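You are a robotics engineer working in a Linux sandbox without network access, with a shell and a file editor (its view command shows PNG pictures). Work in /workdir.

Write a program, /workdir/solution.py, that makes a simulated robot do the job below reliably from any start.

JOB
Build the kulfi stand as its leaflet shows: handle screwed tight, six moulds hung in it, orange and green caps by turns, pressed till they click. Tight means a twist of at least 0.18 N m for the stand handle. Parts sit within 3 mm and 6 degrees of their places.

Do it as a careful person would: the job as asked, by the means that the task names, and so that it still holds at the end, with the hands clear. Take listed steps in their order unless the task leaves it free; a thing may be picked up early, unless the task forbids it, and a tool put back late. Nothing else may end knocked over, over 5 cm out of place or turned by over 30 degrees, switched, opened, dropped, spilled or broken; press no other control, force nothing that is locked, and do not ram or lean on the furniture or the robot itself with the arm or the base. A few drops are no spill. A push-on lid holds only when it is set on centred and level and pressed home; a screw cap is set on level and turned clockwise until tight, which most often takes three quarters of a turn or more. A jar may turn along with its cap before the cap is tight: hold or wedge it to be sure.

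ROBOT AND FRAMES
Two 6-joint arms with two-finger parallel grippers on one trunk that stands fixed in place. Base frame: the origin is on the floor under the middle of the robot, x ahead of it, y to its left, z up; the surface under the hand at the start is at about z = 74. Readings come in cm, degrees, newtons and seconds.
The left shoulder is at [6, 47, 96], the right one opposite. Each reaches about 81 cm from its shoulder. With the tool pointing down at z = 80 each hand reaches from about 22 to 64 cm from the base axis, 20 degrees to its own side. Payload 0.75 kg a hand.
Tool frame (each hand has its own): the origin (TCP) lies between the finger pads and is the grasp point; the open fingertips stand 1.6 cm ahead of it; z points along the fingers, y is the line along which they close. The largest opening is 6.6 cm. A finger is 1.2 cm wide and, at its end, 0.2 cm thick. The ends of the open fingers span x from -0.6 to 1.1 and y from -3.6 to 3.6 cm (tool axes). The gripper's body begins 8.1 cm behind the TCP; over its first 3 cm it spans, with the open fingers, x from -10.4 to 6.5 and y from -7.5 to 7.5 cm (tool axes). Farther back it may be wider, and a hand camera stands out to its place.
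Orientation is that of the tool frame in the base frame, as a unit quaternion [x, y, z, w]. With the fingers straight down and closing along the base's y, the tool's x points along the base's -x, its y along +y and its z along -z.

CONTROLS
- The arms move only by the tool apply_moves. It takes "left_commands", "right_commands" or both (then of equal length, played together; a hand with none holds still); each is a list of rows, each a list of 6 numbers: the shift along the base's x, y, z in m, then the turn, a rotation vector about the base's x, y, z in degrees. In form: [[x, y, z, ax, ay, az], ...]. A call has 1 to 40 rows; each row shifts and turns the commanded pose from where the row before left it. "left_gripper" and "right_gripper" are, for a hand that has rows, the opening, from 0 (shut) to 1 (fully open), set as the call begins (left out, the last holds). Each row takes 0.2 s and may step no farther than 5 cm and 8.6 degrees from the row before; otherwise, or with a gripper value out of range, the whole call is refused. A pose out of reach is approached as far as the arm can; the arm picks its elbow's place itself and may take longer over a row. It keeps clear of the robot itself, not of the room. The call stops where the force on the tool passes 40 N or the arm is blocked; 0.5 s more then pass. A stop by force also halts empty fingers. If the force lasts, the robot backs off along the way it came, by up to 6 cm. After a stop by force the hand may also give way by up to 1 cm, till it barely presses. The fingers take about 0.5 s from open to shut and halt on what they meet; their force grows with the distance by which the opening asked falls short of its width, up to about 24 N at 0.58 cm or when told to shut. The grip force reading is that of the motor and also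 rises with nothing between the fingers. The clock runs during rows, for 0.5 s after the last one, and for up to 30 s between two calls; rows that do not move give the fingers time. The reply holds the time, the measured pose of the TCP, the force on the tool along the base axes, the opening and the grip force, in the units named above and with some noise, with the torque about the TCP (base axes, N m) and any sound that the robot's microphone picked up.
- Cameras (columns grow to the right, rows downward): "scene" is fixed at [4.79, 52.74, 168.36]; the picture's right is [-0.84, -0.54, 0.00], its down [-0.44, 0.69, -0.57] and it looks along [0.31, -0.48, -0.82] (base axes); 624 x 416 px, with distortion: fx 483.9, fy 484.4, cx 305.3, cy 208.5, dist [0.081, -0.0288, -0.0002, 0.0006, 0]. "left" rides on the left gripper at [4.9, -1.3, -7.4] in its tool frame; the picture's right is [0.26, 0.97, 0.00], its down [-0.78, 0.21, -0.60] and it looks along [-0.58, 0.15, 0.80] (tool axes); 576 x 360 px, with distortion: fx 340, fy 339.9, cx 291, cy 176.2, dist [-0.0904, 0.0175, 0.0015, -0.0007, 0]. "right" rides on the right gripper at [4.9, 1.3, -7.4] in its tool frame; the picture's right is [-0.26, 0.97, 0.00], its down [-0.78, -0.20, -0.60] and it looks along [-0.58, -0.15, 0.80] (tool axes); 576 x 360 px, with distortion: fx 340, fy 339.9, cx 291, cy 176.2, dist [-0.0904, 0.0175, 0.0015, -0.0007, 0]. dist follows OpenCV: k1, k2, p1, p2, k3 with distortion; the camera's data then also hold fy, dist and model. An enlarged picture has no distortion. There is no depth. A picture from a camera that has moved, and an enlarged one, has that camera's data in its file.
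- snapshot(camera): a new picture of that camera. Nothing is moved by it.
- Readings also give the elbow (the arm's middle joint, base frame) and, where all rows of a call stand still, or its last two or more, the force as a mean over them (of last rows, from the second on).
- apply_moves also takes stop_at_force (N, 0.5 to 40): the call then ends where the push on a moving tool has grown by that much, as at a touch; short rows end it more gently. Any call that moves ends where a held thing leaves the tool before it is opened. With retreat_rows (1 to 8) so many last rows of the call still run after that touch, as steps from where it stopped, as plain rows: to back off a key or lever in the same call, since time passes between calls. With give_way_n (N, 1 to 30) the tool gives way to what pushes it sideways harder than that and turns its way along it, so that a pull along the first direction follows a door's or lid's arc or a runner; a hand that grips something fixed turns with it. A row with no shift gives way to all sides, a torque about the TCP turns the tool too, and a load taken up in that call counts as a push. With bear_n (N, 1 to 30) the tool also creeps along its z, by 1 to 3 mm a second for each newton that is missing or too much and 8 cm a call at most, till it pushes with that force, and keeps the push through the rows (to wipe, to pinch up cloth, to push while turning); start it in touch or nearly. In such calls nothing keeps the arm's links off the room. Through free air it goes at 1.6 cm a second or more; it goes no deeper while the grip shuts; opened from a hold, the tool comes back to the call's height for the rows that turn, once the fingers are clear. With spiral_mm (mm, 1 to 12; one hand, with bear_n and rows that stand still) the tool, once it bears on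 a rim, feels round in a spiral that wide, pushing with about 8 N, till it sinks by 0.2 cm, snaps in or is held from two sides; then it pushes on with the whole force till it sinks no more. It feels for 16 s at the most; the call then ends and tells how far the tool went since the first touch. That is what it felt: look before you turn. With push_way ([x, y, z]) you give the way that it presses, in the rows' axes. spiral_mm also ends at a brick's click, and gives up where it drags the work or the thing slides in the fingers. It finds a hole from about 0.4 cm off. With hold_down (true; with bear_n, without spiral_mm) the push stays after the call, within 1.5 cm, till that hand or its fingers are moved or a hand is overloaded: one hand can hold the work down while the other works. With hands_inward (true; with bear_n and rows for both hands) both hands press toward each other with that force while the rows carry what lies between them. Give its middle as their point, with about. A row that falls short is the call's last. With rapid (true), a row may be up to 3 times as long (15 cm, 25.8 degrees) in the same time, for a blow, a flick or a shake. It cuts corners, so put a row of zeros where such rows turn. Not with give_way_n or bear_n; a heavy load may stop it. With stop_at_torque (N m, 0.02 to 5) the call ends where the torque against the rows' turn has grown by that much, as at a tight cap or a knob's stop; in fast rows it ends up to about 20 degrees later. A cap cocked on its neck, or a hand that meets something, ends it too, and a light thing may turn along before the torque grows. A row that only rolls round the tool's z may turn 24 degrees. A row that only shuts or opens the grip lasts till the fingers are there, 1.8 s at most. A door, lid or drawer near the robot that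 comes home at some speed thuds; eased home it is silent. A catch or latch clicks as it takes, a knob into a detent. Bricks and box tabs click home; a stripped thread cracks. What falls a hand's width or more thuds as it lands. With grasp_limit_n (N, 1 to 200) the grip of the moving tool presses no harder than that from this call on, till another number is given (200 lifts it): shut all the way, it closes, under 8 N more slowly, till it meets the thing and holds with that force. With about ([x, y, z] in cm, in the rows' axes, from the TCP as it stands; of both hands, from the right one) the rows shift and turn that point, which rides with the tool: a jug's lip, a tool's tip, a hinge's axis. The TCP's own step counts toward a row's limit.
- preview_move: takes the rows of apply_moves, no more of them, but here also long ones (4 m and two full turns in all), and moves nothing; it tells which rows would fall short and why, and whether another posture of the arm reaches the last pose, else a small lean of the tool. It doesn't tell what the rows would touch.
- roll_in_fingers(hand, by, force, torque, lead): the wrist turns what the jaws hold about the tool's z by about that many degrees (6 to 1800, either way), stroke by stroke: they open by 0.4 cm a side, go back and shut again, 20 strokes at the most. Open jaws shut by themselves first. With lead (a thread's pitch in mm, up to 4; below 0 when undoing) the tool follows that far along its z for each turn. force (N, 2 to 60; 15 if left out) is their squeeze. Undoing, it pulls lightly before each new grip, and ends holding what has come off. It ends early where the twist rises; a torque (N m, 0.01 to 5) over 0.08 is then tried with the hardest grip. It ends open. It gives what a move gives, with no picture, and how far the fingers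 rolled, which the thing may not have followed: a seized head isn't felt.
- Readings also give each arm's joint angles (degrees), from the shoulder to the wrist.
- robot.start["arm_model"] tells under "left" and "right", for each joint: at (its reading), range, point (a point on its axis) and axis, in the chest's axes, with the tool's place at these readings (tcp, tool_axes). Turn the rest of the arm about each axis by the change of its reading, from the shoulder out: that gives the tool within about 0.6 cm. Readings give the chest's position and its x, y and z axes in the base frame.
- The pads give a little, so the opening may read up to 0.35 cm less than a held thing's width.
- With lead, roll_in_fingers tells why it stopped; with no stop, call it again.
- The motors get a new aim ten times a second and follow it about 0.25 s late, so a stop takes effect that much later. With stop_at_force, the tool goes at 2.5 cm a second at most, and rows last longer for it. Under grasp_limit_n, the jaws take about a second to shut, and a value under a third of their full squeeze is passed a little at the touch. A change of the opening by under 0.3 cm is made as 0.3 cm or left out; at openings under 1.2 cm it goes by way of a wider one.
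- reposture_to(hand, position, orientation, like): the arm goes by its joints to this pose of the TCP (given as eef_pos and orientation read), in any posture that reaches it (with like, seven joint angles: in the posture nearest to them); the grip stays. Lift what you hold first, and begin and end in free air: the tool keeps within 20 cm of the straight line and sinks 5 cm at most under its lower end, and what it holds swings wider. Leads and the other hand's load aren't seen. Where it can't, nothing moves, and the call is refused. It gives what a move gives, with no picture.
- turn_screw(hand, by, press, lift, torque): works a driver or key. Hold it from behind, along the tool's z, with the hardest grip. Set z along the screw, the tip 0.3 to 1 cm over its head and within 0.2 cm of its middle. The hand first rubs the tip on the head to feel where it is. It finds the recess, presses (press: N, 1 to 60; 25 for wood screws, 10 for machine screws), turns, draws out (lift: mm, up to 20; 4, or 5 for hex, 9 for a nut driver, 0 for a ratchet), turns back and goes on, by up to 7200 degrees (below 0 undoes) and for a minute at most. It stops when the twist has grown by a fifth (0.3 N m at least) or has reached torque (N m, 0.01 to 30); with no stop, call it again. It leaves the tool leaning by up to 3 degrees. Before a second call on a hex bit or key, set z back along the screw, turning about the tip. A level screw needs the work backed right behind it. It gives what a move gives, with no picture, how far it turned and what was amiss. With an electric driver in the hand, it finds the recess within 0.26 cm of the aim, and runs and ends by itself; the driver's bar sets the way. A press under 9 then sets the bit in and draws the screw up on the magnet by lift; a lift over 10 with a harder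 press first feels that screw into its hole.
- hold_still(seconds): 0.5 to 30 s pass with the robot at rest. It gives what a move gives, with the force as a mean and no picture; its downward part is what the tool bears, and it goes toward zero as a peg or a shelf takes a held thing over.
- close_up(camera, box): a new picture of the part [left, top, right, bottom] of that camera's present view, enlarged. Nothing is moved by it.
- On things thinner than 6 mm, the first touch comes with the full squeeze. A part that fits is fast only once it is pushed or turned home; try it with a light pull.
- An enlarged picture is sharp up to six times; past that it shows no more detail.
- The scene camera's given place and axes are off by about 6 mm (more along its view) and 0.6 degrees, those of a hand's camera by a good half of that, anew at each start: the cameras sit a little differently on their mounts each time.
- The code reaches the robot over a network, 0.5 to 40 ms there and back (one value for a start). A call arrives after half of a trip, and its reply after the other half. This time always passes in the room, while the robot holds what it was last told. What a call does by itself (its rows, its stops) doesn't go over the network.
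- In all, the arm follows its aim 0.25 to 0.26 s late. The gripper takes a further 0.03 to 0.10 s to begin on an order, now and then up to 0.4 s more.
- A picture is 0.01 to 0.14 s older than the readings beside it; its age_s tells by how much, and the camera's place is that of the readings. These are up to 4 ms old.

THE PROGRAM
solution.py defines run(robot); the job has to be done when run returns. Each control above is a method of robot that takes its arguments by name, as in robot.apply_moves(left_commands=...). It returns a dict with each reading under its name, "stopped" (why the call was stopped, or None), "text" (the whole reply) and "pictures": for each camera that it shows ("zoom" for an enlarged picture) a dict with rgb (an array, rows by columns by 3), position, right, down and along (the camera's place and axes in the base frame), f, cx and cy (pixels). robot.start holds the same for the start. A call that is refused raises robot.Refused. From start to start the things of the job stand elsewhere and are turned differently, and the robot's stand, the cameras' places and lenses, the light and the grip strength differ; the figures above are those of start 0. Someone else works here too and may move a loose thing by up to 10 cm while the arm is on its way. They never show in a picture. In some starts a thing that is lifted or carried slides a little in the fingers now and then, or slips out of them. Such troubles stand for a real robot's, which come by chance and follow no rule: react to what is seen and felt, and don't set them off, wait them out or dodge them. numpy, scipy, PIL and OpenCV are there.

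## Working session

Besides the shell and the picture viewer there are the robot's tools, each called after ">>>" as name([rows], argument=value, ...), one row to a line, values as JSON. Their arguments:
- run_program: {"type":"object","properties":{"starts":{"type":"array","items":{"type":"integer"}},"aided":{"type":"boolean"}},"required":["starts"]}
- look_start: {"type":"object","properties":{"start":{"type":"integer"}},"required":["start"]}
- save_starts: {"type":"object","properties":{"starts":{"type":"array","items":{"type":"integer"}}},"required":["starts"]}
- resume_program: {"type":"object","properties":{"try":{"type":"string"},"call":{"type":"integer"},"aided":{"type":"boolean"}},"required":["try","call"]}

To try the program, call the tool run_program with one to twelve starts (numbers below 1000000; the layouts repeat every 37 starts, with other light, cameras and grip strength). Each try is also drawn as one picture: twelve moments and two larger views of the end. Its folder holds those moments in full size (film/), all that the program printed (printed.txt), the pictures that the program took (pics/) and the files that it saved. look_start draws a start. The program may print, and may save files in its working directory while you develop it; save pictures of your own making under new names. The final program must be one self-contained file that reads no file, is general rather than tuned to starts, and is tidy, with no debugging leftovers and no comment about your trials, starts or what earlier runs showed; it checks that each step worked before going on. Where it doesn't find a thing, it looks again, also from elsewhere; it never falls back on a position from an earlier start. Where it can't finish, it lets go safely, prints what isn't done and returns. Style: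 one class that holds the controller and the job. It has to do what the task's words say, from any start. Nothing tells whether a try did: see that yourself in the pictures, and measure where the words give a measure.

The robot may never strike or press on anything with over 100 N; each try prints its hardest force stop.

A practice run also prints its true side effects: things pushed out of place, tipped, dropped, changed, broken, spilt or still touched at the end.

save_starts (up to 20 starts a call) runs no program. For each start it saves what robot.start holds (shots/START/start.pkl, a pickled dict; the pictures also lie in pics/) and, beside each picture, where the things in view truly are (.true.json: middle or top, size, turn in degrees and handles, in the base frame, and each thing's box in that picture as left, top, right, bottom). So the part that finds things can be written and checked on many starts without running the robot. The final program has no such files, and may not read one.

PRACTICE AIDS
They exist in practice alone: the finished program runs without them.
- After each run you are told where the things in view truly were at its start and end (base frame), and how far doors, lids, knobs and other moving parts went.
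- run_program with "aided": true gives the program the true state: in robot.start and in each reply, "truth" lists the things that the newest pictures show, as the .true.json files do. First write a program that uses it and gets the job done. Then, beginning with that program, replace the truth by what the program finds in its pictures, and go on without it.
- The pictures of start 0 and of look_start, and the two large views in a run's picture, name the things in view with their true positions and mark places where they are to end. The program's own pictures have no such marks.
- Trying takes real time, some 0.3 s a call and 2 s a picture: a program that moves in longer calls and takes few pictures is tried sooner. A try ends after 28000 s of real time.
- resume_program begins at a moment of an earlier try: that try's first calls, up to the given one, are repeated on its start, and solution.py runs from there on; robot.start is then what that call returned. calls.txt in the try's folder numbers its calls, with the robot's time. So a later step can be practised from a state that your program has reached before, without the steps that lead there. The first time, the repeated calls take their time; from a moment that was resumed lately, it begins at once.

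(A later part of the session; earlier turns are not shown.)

View /workdir/tmp/a.png

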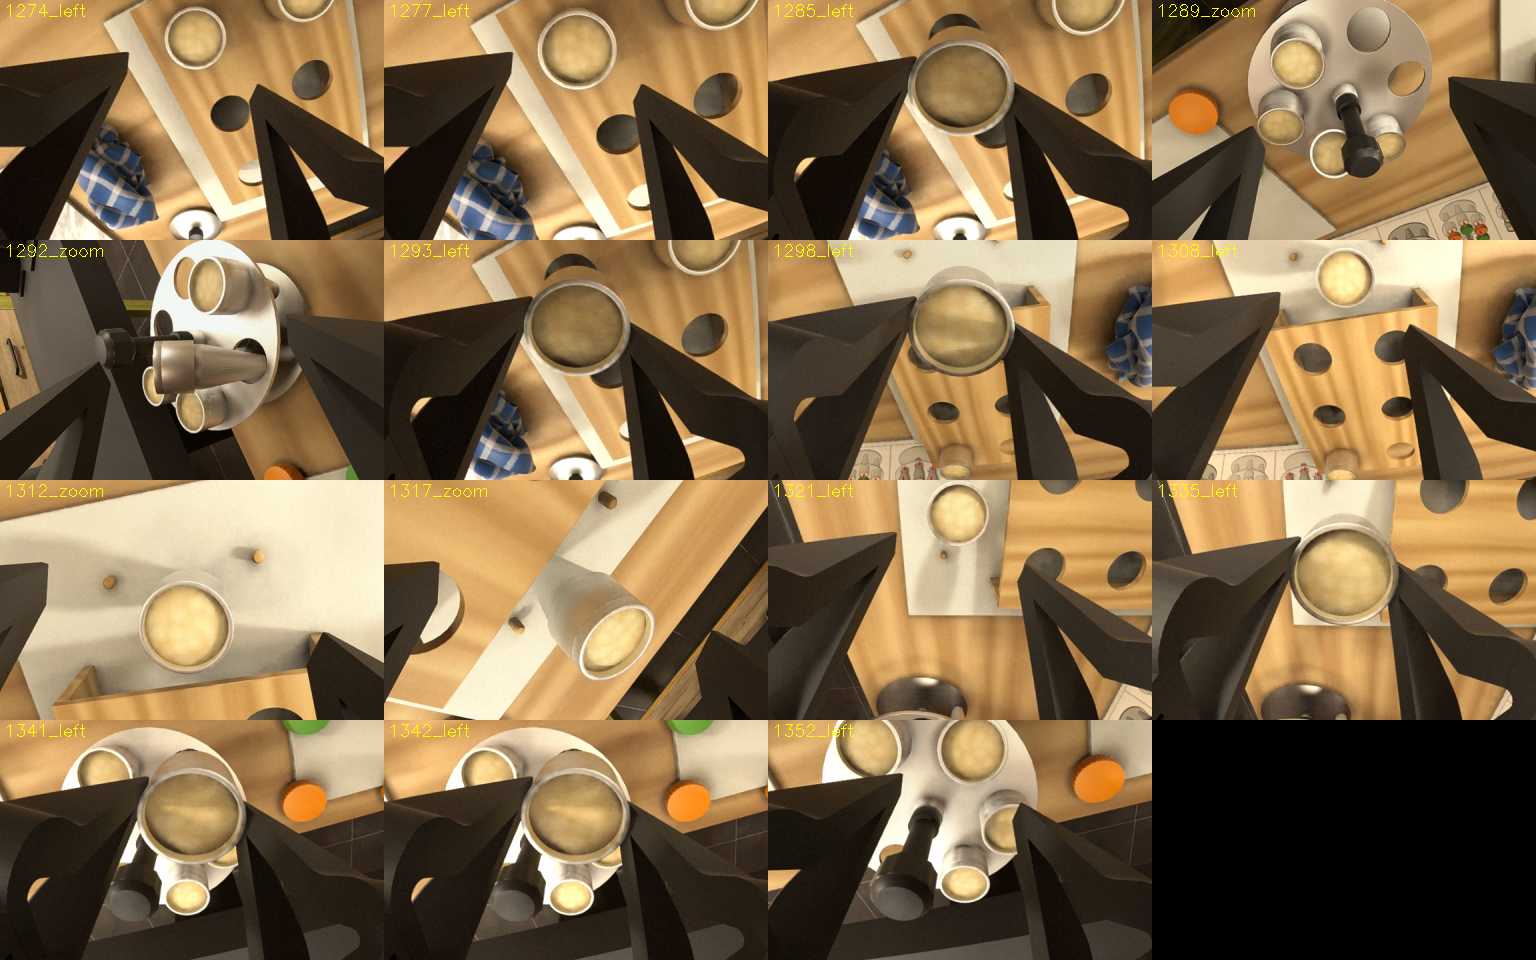

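```bash
cd /workdir && wc -l src/*.py && cat src/70_job.py
```

```text
   258 src/10_geometry.py
   265 src/20_shapes.py
   131 src/30_pictures.py
   278 src/40_finding.py
   261 src/50_controller.py
   155 src/55_world.py
   297 src/60_planning.py
   395 src/65_handling.py
   405 src/70_job.py
     3 src/90_run.py
  2448 total

    # ------------------------------------------------------------ the stand

    def rod_tip(self):
        return top_of(self.part_named('foot'))

    def rod_goal(self, kind):
        """A part's seat on the rod; its way there starts high enough for the rod to show beneath it."""
        seat = point_on(self.part_named('foot'), ROD_SEATS[kind])
        hover = self.rod_tip()[2] - seat[2] + 2.2 + 0.6 * SHAPES[kind].profile[:, 0].max()
        return thing(kind, seat, np.eye(3), way=np.outer(np.linspace(1, hover, 4), UP))

    def fit_at(self, part, origin, yaw=0.0):
        part.origin, part.frame, part.place = origin, spin(2, yaw), 'fitted'

    def shift_stand(self, shift, angle=0.0):
        pivot, rotation = self.rod_tip(), spin(2, angle)
        for part in self.fitted(*PARTS):
            part.origin, part.frame = pivot + shift + rotation @ (part.origin - pivot), rotation @ part.frame

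    def measure_stand(self, views, shift=0.25, yaws=(0,), places=()):
        """Moves all that is fitted to where the views show the stand, near where it was or at one of the places.

        False if they don't show it.
        """
        foot, *riders = self.fitted(*PARTS)
        blockers = self.blockers(foot, *riders) + bodies_of(self.load(arm) for arm in self.arms if arm.held)
        riders = [seen_from(part, foot.origin, foot.frame) for part in riders]
        spread = np.diag([shift, shift, 0.25, 0.3, 0.3, 9 * shift])
        fits = [(fit(thing('foot', place, spin(2, yaw) @ foot.frame), views, spread, blockers, riders), abs(yaw))
                for place, yaw in product([foot.origin, *places], yaws if self.fitted('disc') else (0,))]
        found = max(fits, key=lambda pair: pair[0].support - 0.0003 * pair[1])[0]
        if found.support < 0.36 or found.evidence < 80:
            return False
        self.shift_stand(top_of(found) - top_of(foot), turn_of(found.frame @ foot.frame.T)[2])
        return True

    def view_stand(self, count=2):
        """Looks at the whole stand from several sides, and around it if it has been moved. Gives the views, or none."""
        for distances in ((28, 35), (36, 42), (28, 35)):
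            views = self.look_at(self.rod_tip() - 2 * UP, 11, count, distances, (35, 50, 62))
            if self.measure_stand(views, 0.8, (0, 20, -20)):
                return views
            self.search_stand()
        return []

    def search_stand(self):
        """Finds the stand anew near where it was."""
        foot, key = self.part_named('foot'), self.fitted('foot', 'disc')[-1]
        views = self.look_at(key.origin, 30, 4, (36, 42), (10, 25, 40))
        level = key.origin[2] - (BOARD_TOP if key.kind == 'disc' else TABLE)
        guesses = search([key.kind], key.origin, 12, views, rise=level)[:3] if views else []
        places = [np.r_[guess.origin[:2], foot.origin[2]] for guess in guesses]
        self.measure_stand(views, 0.6, range(-180, 180, 20), places)

    def side_views(self, arm, point):
        """Pictures of the held part and a point below it, taken by the other hand if that gets there."""
        load = self.load(arm)
        return self.look_at((point + load.origin) / 2, length(point - load.origin) / 2 + 4.5, 2, (26, 33, 42),
                            (55, 64, 72), [self.other(arm)]) or [self.picture(arm)]

    def sight(self, arm, point):
        """Measures where the stand is below the held part. False if it doesn't show where it is thought to be."""
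        load, views = self.load(arm), self.side_views(arm, point)
        disagreement = middle_of(load) - middle_of(self.measure_hold(arm, views, 0.25))
        seen = self.measure_stand(views)
        self.shift_stand(disagreement * seen)
        arm.hold.origin += disagreement @ self.tool(arm)[1]
        return seen

    def sinks_over(self, arm, tip):
        """Lowers the held part over a tip. True if it is felt and seen to go down, and a cap to stay level.

        It enters by the shoulder alone, since joints that break loose one after another would swing it aside.
        """
        dip = np.degrees(1 / length((tip - shoulder(arm.side))[:2])) * np.eye(6)[1]
        entry = self.joints_for(arm, *self.placing_pose(arm, tip + 0.15 * UP, UP))
        if not self.settle_at(arm, *self.tool(arm, entry - 0.35 * dip), arm.hold.origin, 0.11):
            return False
        way = np.linspace(0, self.load(arm).origin[2] - tip[2] + 0.55, 5)[1:]
        self.follow(arm, arm.q + np.outer(way, dip), settle=1, touching=True)
        hold = arm.hold
        for depth, most_left in ENTRY[:1] if hold.kind == 'handle' else ENTRY:
            if self.lower(arm, tip - depth * UP, UP, 0.3) > most_left or not self.still_holds(arm):
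                return False
        load = self.measure_hold(arm, [self.picture(arm)])
        arm.hold = hold
        return load.origin[2] < tip[2] - 0.35 and (tilt_of(load) < 4 or load.kind not in CAPS)

    def slip_over(self, arm, base):
        """Gets the held part onto the top of the rod or of a mould, taking aim anew till that enters it."""
        hover, hold = self.load(arm).origin[2] - top_of(base)[2], arm.hold
        for shift in PECKS:
            if not (self.sight(arm, top_of(base)) and angle_between(arm.hold.frame[:, 2], hold.frame[:, 2]) < 12):
                break
            if self.sinks_over(arm, top_of(base) + shift) or 'snap' in self.heard:
                return True
            self.glide(arm, *self.placing_pose(arm, top_of(base) + shift + hover * UP, UP), settle=1)
            if not (self.still_holds(arm) and self.measure_hold(arm, [self.picture(arm)]) and arm.sure):
                break
        return False

    # ------------------------------------------------------------ the steps of the leaflet

    def choose_site(self, foot):
        """The straight way on the table to the best site for the foot, and the loose parts that lie in that way.

        Where the right arm won't reach all moulds, there has to be room to hand caps over in front of the robot.
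        """
        loose, radius = self.others(foot)[1:], foot.shape.profile[0, 0]
        sites, _ = self.free_sites(radius + 0.3, self.obstacles(foot, *loose))
        ways = np.linspace(foot.origin * [1, 1, 0] + TABLE * UP, sites, 30)
        gaps = np.array([KDTree(skin_of(part)[:, :2]).query(ways[..., :2])[0] for part in loose]) - radius
        in_way = (gaps.min(1) < np.minimum(gaps[:, 0] - 0.1, 0.7)) | (gaps[:, -1] < 1.5)
        rims = ways[:, :, None] + (radius - 0.3) * heading(np.arange(0, 360, 15.0))
        left, right = (length((sites - shoulder(arm.side))[:, :2]) for arm in self.arms)
        handover = np.maximum(14 - length(sites[:, :2] - [self.table_edge.origin[0] + 3.5, 0]), 0) * (right > 56)
        cost = (0.1 * np.maximum(left, right) + 1.5 * np.maximum(np.minimum(left, right) - 54, 0) + 0.6 * handover
                + (self.ground(rims) > TABLE).any(2).sum(0) * 5
                + np.where(in_way, 1.5, 0.1 * np.maximum(4.5 - gaps[:, -1], 0) ** 2).sum(0))
        return ways[:, cost.argmin()], [part for part, blocks in zip(loose, in_way[:, cost.argmin()]) if blocks]

    def plan_slide(self, foot, way):
        """The cheapest grasp on the rod with which an arm follows a way, and that arm's turn along it; or None."""
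        points, options = self.obstacles(foot), []
        spot = thing('foot', foot.origin, np.eye(3), way=UP[None], misses=foot.misses)
        for arm, (hold, cost) in product(self.arms, holds_for('foot')):
            sights = bearing(way - shoulder(arm.side))
            for visit in self.visits(arm, hold, [spot]):
                visit.turns = spin(2, sights - sights[0])
                qs = self.joints_for(arm, *tool_for(hold, way, visit.turns @ visit.frame @ hold.frame))
                visit.cost, visit.laden = visit.cost + cost + np.maximum(2 - joint_room(qs).min() / 7, 0) ** 2, qs[::3]
                if joint_room(qs).min() > 1 and abs(np.diff(qs, axis=0)).max() < 15:
                    options.append(visit)
        return self.best_visit(sorted(options, key=lambda each: each.cost), points)

    def place_foot(self):
        """Slides the foot, which is too heavy to lift at arm's length, to where both hands reach it well."""
        foot = self.part_named('foot')
        for _ in range(6):
            self.free_hands()
            if not self.locate(foot):
                return False
            way, in_way = self.choose_site(foot)
            if in_way:
                area = np.concatenate([circle(place, UP, 9, 24)[0] for place in way[::3]] + [way])
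                if not self.put_aside(in_way[0], area):
                    return False
            elif length(way[-1] - way[0]) < 2 and foot.place == 'confirmed':
                self.fit_at(foot, foot.origin)
                return True
            else:
                visit = length(way[-1] - way[0]) >= 2 and self.plan_slide(foot, way)
                if visit and self.grip(foot, visit):
                    self.note_hold(visit.arm, foot)
                    tcp, frame = self.tool(visit.arm)
                    places = way + visit.turns @ (tcp - foot.origin * [1, 1, 0] - TABLE * UP) + 0.1 * UP
                    self.follow(visit.arm, self.joints_for(visit.arm, places, visit.turns @ frame), settle=1,
                                touching=True)
                    self.release(visit.arm, visit.opening)
                foot.misses += 1
                self.confirm(foot)
        return False

    def thread(self, kind):
        """Puts the sleeve, the disc or the handle on the rod."""
        part = self.part_named(kind)
        if part.place != 'hand' and self.locate(part) and self.nested(part) and self.check_seat(part):
            return True
        visit = self.deliver([part], [self.rod_goal(kind)])
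        if not visit:
            return False
        arm = visit.arm
        if self.slip_over(arm, self.part_named('foot')):
            start = self.load(arm).origin
            way = start[2] - self.rod_goal(kind).origin[2]
            for sunk in np.linspace(0, way, int(way / 1.2) + 2)[1:] if kind != 'handle' else ():
                if self.lower(arm, start - sunk * UP, UP) > 0.5:
                    break
            self.release(arm, visit.opening)
        return not arm.held and self.check_seat(part)

    def check_seat(self, part):
        """Looks whether a part sits in its place on the rod; the handle may still stand on top of its thread."""
        views, goal = self.view_stand(), self.rod_goal(part.kind)
        spread = np.diag([0.1, 0.1, 0.4, 1, 1, 6])
        guesses = [thing(part.kind, nest, spin(2, yaw))
                   for nest, yaw in product(self.nests(part.kind), (0, 20, 40) if part.kind == 'disc' else (0,))]
        found = max((fit(guess, views, spread, self.blockers(guess, part)) for guess in guesses),
                    key=lambda each: each.support)
        above = found.origin[2] - goal.origin[2]
        if found.support * tint_of(found, views, self.blockers(found, part)) < 0.3 or not self.nested(found):
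            part.place = 'lost'
        elif above < (THREAD + 0.35 if part.kind == 'handle' else 0.35):
            self.fit_at(part, goal.origin + above * UP * (part.kind == 'handle'), bearing(found.frame[:, 0]))
        else:
            self.move_to(part, found)
            part.place = 'confirmed'
        return part.place == 'fitted'

    def roll(self, arm, to, sink=0.0, **options):
        """Turns the wrist to an angle, counted clockwise from above, while the hand sinks by so much."""
        tcp, frame = self.tool(arm, arm.aim)
        lowered = self.joints_for(arm, tcp - sink * UP, frame)
        if sink:
            self.command(arm, [arm.aim, lowered])
        return self.command(arm, [arm.aim, np.r_[arm.aim[:5], arm.side * to]], 2.8, settle=2, **options)

    def tighten(self, arm):
        """Turns the gripped handle on slowly, pressing the stand to the table. Gives the greatest twist felt."""
        twist = 0.0
        for sink in (0.4, 0.3, 0, 0.3, 0, 0.3, 0, 0):
            self.roll(arm, arm.side * arm.aim[5] + 3, sink)
            twist = max(twist, arm.torque[2])
            if twist > 2 * TIGHT:
                break
        return twist

    def screw_handle(self):
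        """Screws the handle down, stroke by stroke, till it is tight and sits on the disc's hub."""
        handle = self.part_named('handle')
        spot = thing('handle', handle.origin, np.eye(3), way=UP[None], misses=handle.misses)
        visits = [visit for arm in self.arms for visit in self.visits(arm, hold_of('handle', 7.15, 0.6, 0, 0), [spot])
                  if arm.side * visit.empty[0, 5] < -130]
        visit = self.best_visit(sorted(visits, key=lambda each: each.cost), self.obstacles(handle))
        twist = 0.0
        if visit and self.grip(handle, visit):
            arm = visit.arm
            for _ in range(10):
                if not self.roll(arm, STROKE, 0.13, stop_at_torque=0.15) or arm.torque[2] > 0.12:
                    twist = self.tighten(arm)
                if twist > 1.5 * TIGHT:
                    break
                self.set_grip(arm, visit.opening)
                self.roll(arm, -STROKE)
                self.set_grip(arm, 0, settle=1)
            self.set_grip(arm, visit.opening)
            self.withdraw(arm)
        handle.misses += 1
        self.tight = (self.check_seat(handle) and twist > 1.5 * TIGHT
                      and handle.origin[2] < self.rod_goal('handle').origin[2] + 0.3)
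        return self.tight

    def disc_holes(self):
        return self.holes()[len(RACK_HOLES):]

    def note_hung(self):
        """Counts the moulds that are seen to hang in the disc as fitted."""
        for mould, hole in product(self.unfitted('mould'), self.disc_holes()):
            def hangs():
                return length((hole - point_on(mould, HANG)) * [1, 1, 0.7]) < 0.7 and tilt_of(mould) < 7

            near = mould.place != 'hand' and length(hole - point_on(mould, HANG)) < 2
            if near and (mould.place == 'doubtful' or not hangs()):
                self.confirm(mould)
            if mould.place in ('loose', 'confirmed') and hangs():
                self.fit_at(mould, hole - HANG * UP)

    def hang_mould(self):
        """Hangs one more mould in the disc: lying ones first, wherever they get; then the far holes are filled."""
        before = len(self.fitted('mould'))
        self.note_hung()
        moulds = self.unfitted('mould')
        holes = sorted((hole for hole in self.free_holes() if length(self.disc_holes() - hole).min() < 1),
                       key=lambda hole: -length(hole - self.rack.origin))
        lying = [mould for mould in moulds if tilt_of(mould) > 45 or mould.place == 'hand']
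        standing = [mould for mould in moulds if tilt_of(mould) <= 45]
        hung = self.fitted('mould') if self.failures % 2 else []
        for parts, goals in ((lying, holes), (standing, holes[:1]), (standing, holes[1:]), (hung, holes[:1])):
            arm = parts and goals and self.fetch(parts, self.hole_spots(goals))
            if arm:
                visit = self.bring(arm, self.hole_spots(goals))
                if visit and (self.measure_stand([self.picture(arm)])
                              or self.sight(arm, point_on(visit.spot, HANG))):
                    hole = min(self.disc_holes(), key=lambda each: length(each - visit.spot.origin))
                    self.put(arm, self.hole_spots([hole])[0], visit.opening)
                break
        self.note_hung()
        return len(self.fitted('mould')) > before

    def press_home(self, arm, seat):
        """Presses a cap down ever harder till it clicks, or till the fingers slide on it."""
        seat = np.r_[self.load(arm).origin[:2], seat[2]]
        for push in np.arange(0, 30, 2.5):
            if ('snap' in self.heard or arm.force[2] > HARDEST_PRESS
                    or self.lower(arm, seat - 0.3 * UP, UP, push=push) < -0.2):
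                break
        self.lower(arm, seat + 0.1 * UP, UP)
        return 'snap' in self.heard

    def press_from_above(self, arm, cap, seat):
        """Presses a cap that lies level on its mould with the tips of the shut fingers."""
        if not self.remeasure(cap, [self.picture(arm)], 2.5) or length(cap.origin - seat) > 0.6 or tilt_of(cap) > 6:
            return False
        frame = self.tool(arm)[1]
        arm.hold = thing(cap.kind, FINGERTIP - cap.shape.height * UP @ frame, frame.T)
        self.set_grip(arm, 0)
        if self.settle_at(arm, *self.placing_pose(arm, seat + UP, UP)):
            self.press_home(arm, seat)
        self.withdraw(arm)
        return 'snap' in self.heard

    def cap_mould(self):
        """Presses a cap on one more mould, in the colour that its place in the ring asks for."""
        caps = self.fitted(*CAPS)
        bare = [mould for mould in self.fitted('mould')
                if all(length((cap.origin - mould.origin)[:2]) > 3 for cap in caps)]
        mould = max(bare, key=lambda each: length(each.origin - self.cap_board.origin))
        kinds = CAPS
        if caps:
            steps = angle_between(*((each.origin - self.rod_tip()) * [1, 1, 0] for each in (mould, caps[0]))) / 60
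            kinds = [CAPS[(CAPS.index(caps[0].kind) + round(steps)) % 2]]
        seat = top_of(mould) - CAP_DEPTH * UP
        goal = thing(kinds[0], seat, np.eye(3), way=np.outer([1.5, 4], UP), push=HARDEST_PRESS, misses=self.failures)
        visit = self.deliver(self.unfitted(*kinds), [goal])
        if not visit:
            return False
        arm, cap, hover = visit.arm, visit.arm.held, self.tool(visit.arm)
        self.heard = ''
        if not self.slip_over(arm, mould):
            return False
        seat = top_of(mould) - CAP_DEPTH * UP
        clicked = self.press_home(arm, seat)
        if not clicked and tilt_of(self.measure_hold(arm, self.side_views(arm, seat), 0.25)) > 8:
            self.glide(arm, *hover, settle=1)
            return False
        self.release(arm, visit.opening)
        if clicked or self.press_from_above(arm, cap, seat):
            self.fit_at(cap, seat)
        else:
            cap.place = 'doubtful'
        return cap.place == 'fitted'

    # ------------------------------------------------------------ the whole job

    def steps_left(self):
        """What is still to be done, in the leaflet's order: its description, its parts and the step that does it."""
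        steps = [('stand the foot in reach', self.unfitted('foot'), self.place_foot)]
        steps += [(f'put the {kind} on the rod', self.unfitted(kind), partial(self.thread, kind)) for kind in ROD_SEATS]
        steps += [('screw the handle tight', [] if self.tight else [self.part_named('handle')], self.screw_handle),
                  ('hang the moulds', self.unfitted('mould'), self.hang_mould),
                  ('press the caps on', self.unfitted(*CAPS), self.cap_mould),
                  ('put the mould board back', [self.rack] * bool(length(self.rack.origin - self.rack.home) > 2),
                   partial(self.slide_rack, self.rack.home))]
        return [Record(words=words, parts=parts, do=do) for words, parts, do in steps if parts]

    def inspect(self):
        """Looks the finished stand over. A cap that doesn't show in its place counts as lost."""
        views = self.view_stand(3)
        for cap in self.fitted(*CAPS) if views else ():
            found = self.rate(cap, views, cap)
            if found.rating < 0.7 or length(found.origin - cap.origin) > 0.5:
                cap.place = 'lost'
        return bool(views) and not self.steps_left()

    def attempt(self, step):
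        """Does a step. It has failed also if the robot refuses a call, or if the pictures leave nothing to go by."""
        try:
            return step()
        except (self.robot.Refused, ValueError, IndexError) as error:
            print('A step broke off:', error)
            return False

    def explore(self):
        """Surveys the table, again from farther off if need be, and finds the parts. False if the boards don't show."""
        for farther in (0, 3):
            self.survey(farther)
            if self.attempt(self.calibrate):
                self.take_stock()
                for part in self.parts:
                    self.locate(part)
                return True
        return False

    def assemble(self):
        """Does one step after the other, and tries again where one fails. True once the stand is seen to be right."""
        for _ in range(60):
            steps = self.steps_left()
            if not steps and self.inspect():
                return True
            self.failures = 0 if steps and self.attempt(steps[0].do) else self.failures + 1
            if self.failures == 9:
                break
            if self.failures and self.fitted('foot'):
                self.view_stand()
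            if self.failures in (2, 4, 6):
                self.free_hands()
            for part in steps[0].parts if steps and self.failures in (3, 6) else ():
                if part.place in ('loose', 'confirmed'):
                    part.place = 'doubtful'
        self.free_hands()
        return False

    def build(self):
        if not self.explore():
            print("Not done: the whole job, since the boards with the parts weren't found.")
            return
        done = self.assemble()
        for arm in self.arms:
            self.travel(arm, HOME)
        if done:
            print('The kulfi stand is built.')
        else:
            print('Not done:', ', '.join(step.words for step in self.steps_left()) or 'check the finished stand')
```

```bash
cd /workdir && cat src/65_handling.py
```

```text
    # ------------------------------------------------------------ going places

    def travel(self, arm, goal):
        """Goes to a posture around everything known. False if there is no way or the arm was stopped."""
        other = self.other(arm)
        if abs(other.q - HOME).max() > 10 and other.held is None and self.crowds(arm, goal):
            self.go_round(other, HOME)
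        return self.go_round(arm, goal)

    def go_round(self, arm, goal):
        for margin, speed in ((2.2, 0.9), (0.9, 0.4)):
            chain = self.route(arm, goal, margin)
            if chain is not None:
                speed *= 1 if arm.held is None else 0.7
                path = np.concatenate([self.sweep(arm, a, b, speed) for a, b in zip(chain, chain[1:])])
                arrived = self.follow(arm, path, settle=1)
                low, high = joint_play(arm.q, WEIGHTS.get(arm.held.kind, 0) if arm.held else 0)
                if arrived and (arm.astray or (abs(arm.q - arm.aim - (low + high) / 2) > (high - low) / 2 + 0.8).any()):
                    self.reposture(arm, arm.aim)
                return arrived
        return False

    def crowds(self, arm, goal):
        """Whether the other arm is near the direct way to a posture."""
        points = skin_of_bodies(self.arm_bodies(self.other(arm)))
        for q in np.linspace(arm.q, goal, 8):
            tcp, _, _, wrist = self.links(arm, q)
            if min(length(points - tcp).min(), length(points - (tcp + wrist) / 2).min()) < 15:
                return True
        return False

    def glide(self, arm, tcp, frame, step=1.0, **options):
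        """Moves the tool straight to a pose, by so many cm a row. The other hand makes way if it has to."""
        start, facing = self.tool(arm)
        rotation = turn_of(frame @ facing.T)
        count = int(max(length(tcp - start), length(rotation) / 4) / step) + 1
        shares = np.arange(1, count + 1)[:, None] / count
        path = self.joints_for(arm, start + shares * (tcp - start), turn(shares * rotation) @ facing)
        if abs(np.diff(path, axis=0, prepend=[arm.q])).max() > 30:
            return False
        return self.follow(arm, path, **options) or (
            'other arm' in self.said and self.go_round(self.other(arm), HOME) and self.follow(arm, path, **options))

    def miss_of(self, arm, tcp, frame, point):
        """How far a point that rides with the tool is from where it would be with the tool at a pose."""
        now, facing = self.tool(arm)
        return now + facing @ point - tcp - frame @ point

    def settle_at(self, arm, tcp, frame, point=(0, 0, 0), tolerance=0.15):
        """Moves to a pose in free air, and corrects until a point on the tool is there.

        A miss along the way in which the shoulder lifts the point counts less.
        """
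        lever = tcp + frame @ point - shoulder(arm.side)
        slant = np.r_[lever[:2] * -lever[2] / length(lever[:2]) ** 2, 0.75]
        for attempt in range(6):
            if not self.glide(arm, tcp, frame, settle=1):
                return False
            miss = self.miss_of(arm, tcp, frame, point)
            if (length(miss - miss[2] * slant) < tolerance * (1 + 0.15 * attempt)
                    or (length(miss) > 0.6 and unit(miss) @ arm.force > 12)):
                break
        return length(miss) < 0.7

    def set_grip(self, arm, gap, **options):
        return self.command(arm, [arm.aim] * 2, grip=gap, **options)

    # ------------------------------------------------------------ looking

    def close_picture(self, arm, point, radius):
        """An enlarged picture of what lies around a point."""
        tcp, frame = self.tool(arm)
        lens = self.lenses[arm.side]
        view = changed(lens, eye=tcp + frame @ lens.eye, frame=frame @ lens.frame)
        size = np.array(lens.rgb.shape[1::-1])
        half = size * min(0.5, radius * lens.focal[0] / length(point - view.eye) / size[1])
        centre = np.clip(project(view, point), half, size - half)
        return self.picture(arm, [*(centre - half), *(centre + half)] if half[1] < 0.4 * size[1] else None)

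    def look_at(self, point, radius, count=2, distances=(22, 28, 35), leans=(15, 30, 45), arms=None):
        """Enlarged pictures of a place from different sides, by the free hands."""
        views = []
        arms = arms or sorted(self.arms, key=lambda each: length(shoulder(each.side) - point))
        for arm in [each for each in arms if each.held is None]:
            while len(views) < count and any(self.travel(arm, q) for q in islice(
                    self.viewpoints(arm, point, distances, leans, views), 3)):
                if arm.grip < FULL_GAP:
                    self.set_grip(arm, FULL_GAP)
                views.append(self.close_picture(arm, point, radius))
        return views

    def move_to(self, part, found):
        part.origin, part.frame = found.origin, found.frame

    def remeasure(self, part, views, within=0.8):
        """Updates a part's pose if the views show it about where it is thought to be. Gives how sure that is, or 0."""
        found = self.rate(part, views, part)
        if found.rating < 0.8 or length(middle_of(found) - middle_of(part)) > within:
            return 0.0
        self.move_to(part, found)
        return found.rating

    def confirm(self, part):
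        """Looks at a part from two sides, and at a cap for its open side. It counts as lost if it isn't there."""
        before = middle_of(part)
        views = self.look_at(before, 4 + part.shape.profile[:, 0].max())
        finds = self.candidates(part.kind, [part], views, 1, part)
        if finds and finds[0].rating > 0.8 and length(middle_of(finds[0]) - before) < 2:
            self.move_to(part, finds[0])
            if part.kind in CAPS:
                sides = [fit(side, views, 0.02 * loose_spread(side), self.blockers(part))
                         for side in (part, flipped(part))]
                self.move_to(part, max(sides, key=lambda found: (found.support - 0.4) * found.evidence))
        rating = self.remeasure(part, views, 2.0)
        if rating:
            part.place = 'confirmed' if rating > 1 and length(middle_of(part) - before) < 0.8 else 'loose'
        elif views:
            part.place = 'lost'

    def search_for(self, part, centre):
        """Looks for a lost part around a place: as parts usually rest, then as it may have fallen."""
        views = self.look_at(centre * [1, 1, 0] + BOARD_TOP * UP, 30, 4, (36, 42), (10, 25, 40))
        centres = centre + box((-8, 8), (-8, 8), (0,))
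        for ways in (((rest_poses, 0),), FALLS):
            found = self.candidates(part.kind, [thing(part.kind, nest, np.eye(3)) for nest in self.nests(part.kind)],
                                    views, 12, part)
            for way in ways:
                found += self.candidates(part.kind, self.guesses([part.kind], views, centres, *way), views, 60, part)
            for best in sorted(found, key=lambda each: -each.rating)[:3]:
                if best.rating > 0.6:
                    self.move_to(part, best)
                    self.confirm(part)
                if part.place != 'lost':
                    return

    def locate(self, part):
        """Makes sure of where a part is: looks at it, then around it, then all over the table."""
        if part.place == 'doubtful':
            self.confirm(part)
        last = middle_of(part)
        for centre in [last, *sorted(self.table_tiles()[::2], key=lambda tile: length((tile - last)[:2]))]:
            if part.place == 'lost' and self.searches_left:
                self.searches_left -= 1
                self.search_for(part, centre)
        return part.place != 'lost'

    # ------------------------------------------------------------ taking and letting go

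    def take(self, part, visit):
        """Grips a part and lifts it. False if it isn't in the hand then."""
        if self.grip(part, visit):
            return self.lift(visit.arm, part, visit.spot.way)
        part.place = 'doubtful'
        return False

    def grip(self, part, visit):
        """Looks at a part from just before the grasp, and shuts the fingers on it. False if they don't find it."""
        arm = visit.arm
        self.move_to(part, visit.spot)
        if not self.travel(arm, visit.empty[-1]):
            return False
        if abs(arm.grip - visit.opening) > 0.1:
            self.set_grip(arm, visit.opening)
        views = [self.picture(arm)]
        seen = self.remeasure(part, views)
        if part.place != 'confirmed' and (not seen or angle_between(part.frame[:, 2], visit.spot.frame[:, 2]) > 7):
            return False
        tcp, frame = self.grasp_pose(visit, part)
        if seen and self.suits(visit, part) and self.glide(arm, tcp - 4 * frame[:, 2], frame, settle=1):
            self.remeasure(part, views + [self.picture(arm)])
            tcp, frame = self.grasp_pose(visit, part)
        free = (self.suits(visit, part) and self.settle_at(arm, tcp - 2.2 * frame[:, 2], frame)
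                and self.glide(arm, tcp, frame, 0.5, settle=1, stop_at_force=22))
        if free and length(self.miss_of(arm, tcp, frame, np.zeros(3))) > 0.2:
            self.glide(arm, tcp, frame, 0.5, settle=1, touching=True)
        if free and length(self.miss_of(arm, tcp, frame, np.zeros(3))) < 0.5:
            self.set_grip(arm, 0, settle=1)
            if abs(arm.gap - width_of(visit.hold) + 0.15) < 0.45:
                return True
            self.set_grip(arm, visit.opening)
        self.withdraw(arm)
        return False

    def withdraw(self, arm):
        """Draws the open hand back along its fingers."""
        tcp, frame = self.tool(arm)
        self.glide(arm, tcp - BACK[1] * frame[:, 2], frame, 0.6)
        self.glide(arm, tcp - BACK[-1] * frame[:, 2], frame, 1.5, settle=1)

    def grasp_pose(self, visit, found):
        """The tool pose of a planned grasp on the part as it has been found since."""
        planned = visit.frame @ visit.hold.frame
        return tool_for(visit.hold, found.origin, swing(planned[:, 2], found.frame[:, 2]) @ planned)

    def suits(self, visit, found):
        """Whether a planned grasp still suits the arm for the part as it has been found since."""
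        tcp, frame = self.grasp_pose(visit, found)
        qs = self.joints_for(visit.arm, tcp - BACK[:, None] * frame[:, 2], frame)
        return (joint_room(qs).min() > -3 and abs(qs - visit.empty).max() < 25
                and self.hand_room(visit.arm, qs[0], visit.opening, self.obstacles(found)) > -0.4)

    def note_hold(self, arm, part):
        """Notes that a hand holds a part; shutting has brought it to the middle between the fingers."""
        hold = seen_from(part, *self.tool(arm))
        axis = hold.frame[:, 2]
        arm.hold = thing(part.kind, hold.origin * [1, 0, 1], swing(axis, unit(axis * [1, 0, 1])) @ hold.frame)
        arm.held, arm.width, arm.support, arm.sure, part.place = part, arm.gap, 0.0, True, 'hand'

    def lift(self, arm, part, way):
        """Lifts a part that has just been gripped. False if it doesn't come along."""
        tcp, frame = self.tool(arm)
        self.note_hold(arm, part)
        corners = np.r_[[np.zeros(3)], way]
        shifts = np.concatenate([np.linspace(a, b, int(length(b - a) / 0.7) + 2)[1:]
                                 for a, b in zip(corners, corners[1:])])
        self.follow(arm, self.joints_for(arm, tcp + shifts, frame), settle=1)
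        return self.still_holds(arm)

    def still_holds(self, arm):
        """Whether the fingers are still on the part; if not, it counts as lost from where the hand is."""
        if arm.astray:
            self.set_grip(arm, 0, settle=2)
        if arm.gap > 0.35:
            return True
        self.move_to(arm.held, self.load(arm))
        arm.held.place, arm.held = 'lost', None
        return False

    def measure_hold(self, arm, views, shifts=(0.15, 0.04, 0.15)):
        """Updates how the part sits in the fingers from pictures taken in the present pose. Gives where it is."""
        tcp, frame = self.tool(arm)
        guess, blockers = self.load(arm), self.blockers(self.load(arm))
        turns = frame * [0.7, 3, 0.7]
        spread = np.c_[np.r_[frame * shifts, np.zeros((3, 3))],
                       np.r_[np.cross(np.radians(turns.T), middle_of(guess) - tcp).T, turns]]
        found, slid = (fit(guess, views, scale * spread, blockers) for scale in (1, 4))
        if slid.support > found.support + 0.08:
            found = slid
        if found.support < max(SURE[guess.kind] + 0.05, arm.support - 0.15):
            guesses = [thing(guess.kind, tcp + tip @ (guess.origin - tcp) + slide * frame[:, 2], tip @ guess.frame)
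                       for tip in turn(np.outer([-40, -20, 0, 20, 40], frame[:, 1])) for slide in (-1.3, 0, 1)]
            slid = max((fit(each, views, 3 * spread, blockers) for each in guesses), key=lambda each: each.support)
            found = slid if slid.support > found.support + 0.15 else found
        arm.hold, arm.support = seen_from(found, tcp, frame), found.support
        arm.sure = found.support > SURE[guess.kind] - 0.05 and abs(arm.gap - arm.width) < 0.7
        return found

    def release(self, arm, opening):
        """Opens the fingers and draws the hand back; gives a picture from there."""
        part = arm.held
        self.move_to(part, self.load(arm))
        self.set_grip(arm, opening)
        arm.held, part.place = None, 'loose'
        self.withdraw(arm)
        return self.picture(arm)

    def bring(self, arm, goals):
        """Carries the held part to above the best of the goals. Gives that visit, or None."""
        self.measure_hold(arm, [self.picture(arm)])
        for _ in range(3):
            hold = arm.hold
            visit = self.plan_placing(arm, goals)
            arrived = visit and self.travel(arm, visit.laden[-1])
            if not self.still_holds(arm) or not visit:
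                return None
            self.measure_hold(arm, [self.picture(arm)])
            if arrived and length(skin_of(arm.hold) - skin_of(hold)).max() < 1.2:
                return visit
        return None

    def placing_pose(self, arm, origin, axis):
        """The tool pose nearest to the present one that has the held part at an origin, along an axis."""
        frame = self.tool(arm)[1] @ arm.hold.frame
        return tool_for(arm.hold, origin, swing(frame[:, 2], axis) @ frame)

    def lower(self, arm, origin, axis, step=0.4, push=0.0):
        """Moves the held part to where it may touch something. Gives how far it stays above that."""
        self.glide(arm, *self.placing_pose(arm, origin, axis), step, settle=1, touching=True, push=push)
        return self.load(arm).origin[2] - origin[2]

    def put(self, arm, goal, opening):
        """Lowers the held part to a spot below it, lets go, and looks where it has come to rest."""
        part = arm.held
        self.settle_at(arm, *self.placing_pose(arm, goal.origin + 2 * UP, goal.frame[:, 2]))
        self.lower(arm, goal.origin - 0.15 * UP, goal.frame[:, 2], 0.3)
        if not self.still_holds(arm):
            return False
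        if not self.remeasure(part, [self.release(arm, opening)]):
            part.place = 'doubtful'
        return True

    def set_down(self, arm, goals):
        """Puts the held part down at one of the goals."""
        visit = self.bring(arm, goals)
        return bool(visit) and self.put(arm, visit.spot, visit.opening)

    def free_hands(self):
        """Puts down whatever a hand holds: on a free spot, or else gently on what is below it."""
        for arm in self.arms:
            part = arm.held
            for _ in range(2):
                if arm.held and self.still_holds(arm):
                    self.set_down(arm, self.parking_spots(part))
            if arm.held:
                tcp, frame = self.tool(arm)
                lowest = skin_of(carried(arm.hold, tcp, frame))[:, 2].min()
                self.glide(arm, tcp - (lowest - TABLE) * UP, frame, 0.4, touching=True, stop_at_force=12)
                self.release(arm, arm.gap + 1.2)
                part.place = 'doubtful'

    def nudge(self, part):
        """Draws or rolls a part a little way under the tips of the shut fingers. False if that is of no use."""
        visit = self.plan_nudge(part)
        if not visit or not self.travel(visit.arm, visit.empty[-1]):
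            return False
        arm = visit.arm
        self.set_grip(arm, 0)
        if self.settle_at(arm, visit.tcp - visit.frame[:, 2], visit.frame, tolerance=0.25):
            for shift in (0, visit.spot.way[-1]):
                self.glide(arm, visit.tcp + shift - 0.45 * UP, visit.frame, 0.3, settle=1, touching=True)
        self.withdraw(arm)
        part.place = 'doubtful'
        return True

    def slide_rack(self, place):
        """Slides the mould board to a place, gripping the rack between two free holes. True if it is seen there."""
        arm, rack, frame = self.left, self.rack, self.rack.frame @ spin(1, 180)
        shift, points = place - rack.origin, self.obstacles(rack)
        self.free_hands()
        for tcp in self.holes()[:len(RACK_HOLES)].reshape(-1, 2, 3).mean(1) - 0.2 * UP:
            qs = self.joints_for(arm, tcp + np.array([BACK[-1] * UP, 0 * UP, shift]), frame)
            if (joint_room(qs).min() > 1 and min(self.hand_room(arm, q, 6, points) for q in qs[:2]) > 0.5
                    and self.travel(arm, qs[0])):
                break
        else:
            return False
        self.set_grip(arm, 6)
        if self.settle_at(arm, tcp + 2.5 * UP, frame) and self.glide(arm, tcp, frame, 0.5, settle=1, stop_at_force=22):
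            self.set_grip(arm, 0, settle=1)
            start = self.tool(arm)[0]
            self.glide(arm, start + shift, frame, 0.4, settle=1, touching=True)
            for part in [part for part in self.others() if over_board(rack, middle_of(part))]:
                part.origin = part.origin + (self.tool(arm)[0] - start) * [1, 1, 0]
            self.set_grip(arm, 6)
        self.withdraw(arm)
        found = fit(rack, self.look_at(rack.origin, 30, 2, (36, 42)), np.diag([0.6, 0.6, 0, 0, 0, 2]))
        self.move_to(rack, found)
        for part in self.unfitted(*PARTS):
            if part.place != 'lost' and length(part.origin - rack.origin) < 35:
                part.place = 'doubtful'
        return length(rack.origin - place) < 2

    def make_room(self, parts, goals):
        """Nudges one of the parts, or else draws the mould board away from it. False if neither is of use."""
        if any(self.nudge(part) for part in parts):
            return True
        place = self.plan_pull(parts, goals) if self.is_stuck() else None
        return place is not None and self.slide_rack(place)

    def fetch(self, parts, goals):
        """Gets one of the parts into a hand, held so that it can be put at a goal. Gives that arm, or None."""
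        for attempt in range(9):
            for arm in self.arms:
                if any(arm.held is part for part in parts) and arm.sure and self.plan_placing(arm, goals):
                    return arm
            self.free_hands()
            found = [part for part in parts if self.locate(part)]
            plan = self.plan_move(found, goals) or (self.plan_clearing(found, goals) if self.failures else None)
            unchecked = [part for part in found if part.place == 'loose']
            if plan is None and self.failures and unchecked and not attempt:
                for part in unchecked:
                    self.confirm(part)
            elif plan is None:
                if not (self.failures and self.make_room(found, goals)):
                    return None
            elif not self.take(plan.part, plan.take):
                plan.part.misses += 1
            elif any(plan.put.spot is goal for goal in goals):
                return plan.take.arm
            else:
                self.set_down(plan.take.arm, [plan.put.spot])
        return None

    def deliver(self, parts, goals):
        """Takes one of the parts and brings it to above one of the goals. Gives that visit, or None."""
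        arm = self.fetch(parts, goals)
        visit = arm and self.bring(arm, goals)
        return visit if visit and arm.sure else None

    def put_aside(self, part, area):
        """Moves a loose part to a spot away from an area, given by points."""
        visit = self.deliver([part], self.parking_spots(part, area))
        return bool(visit) and self.put(visit.arm, visit.spot, visit.opening)
```

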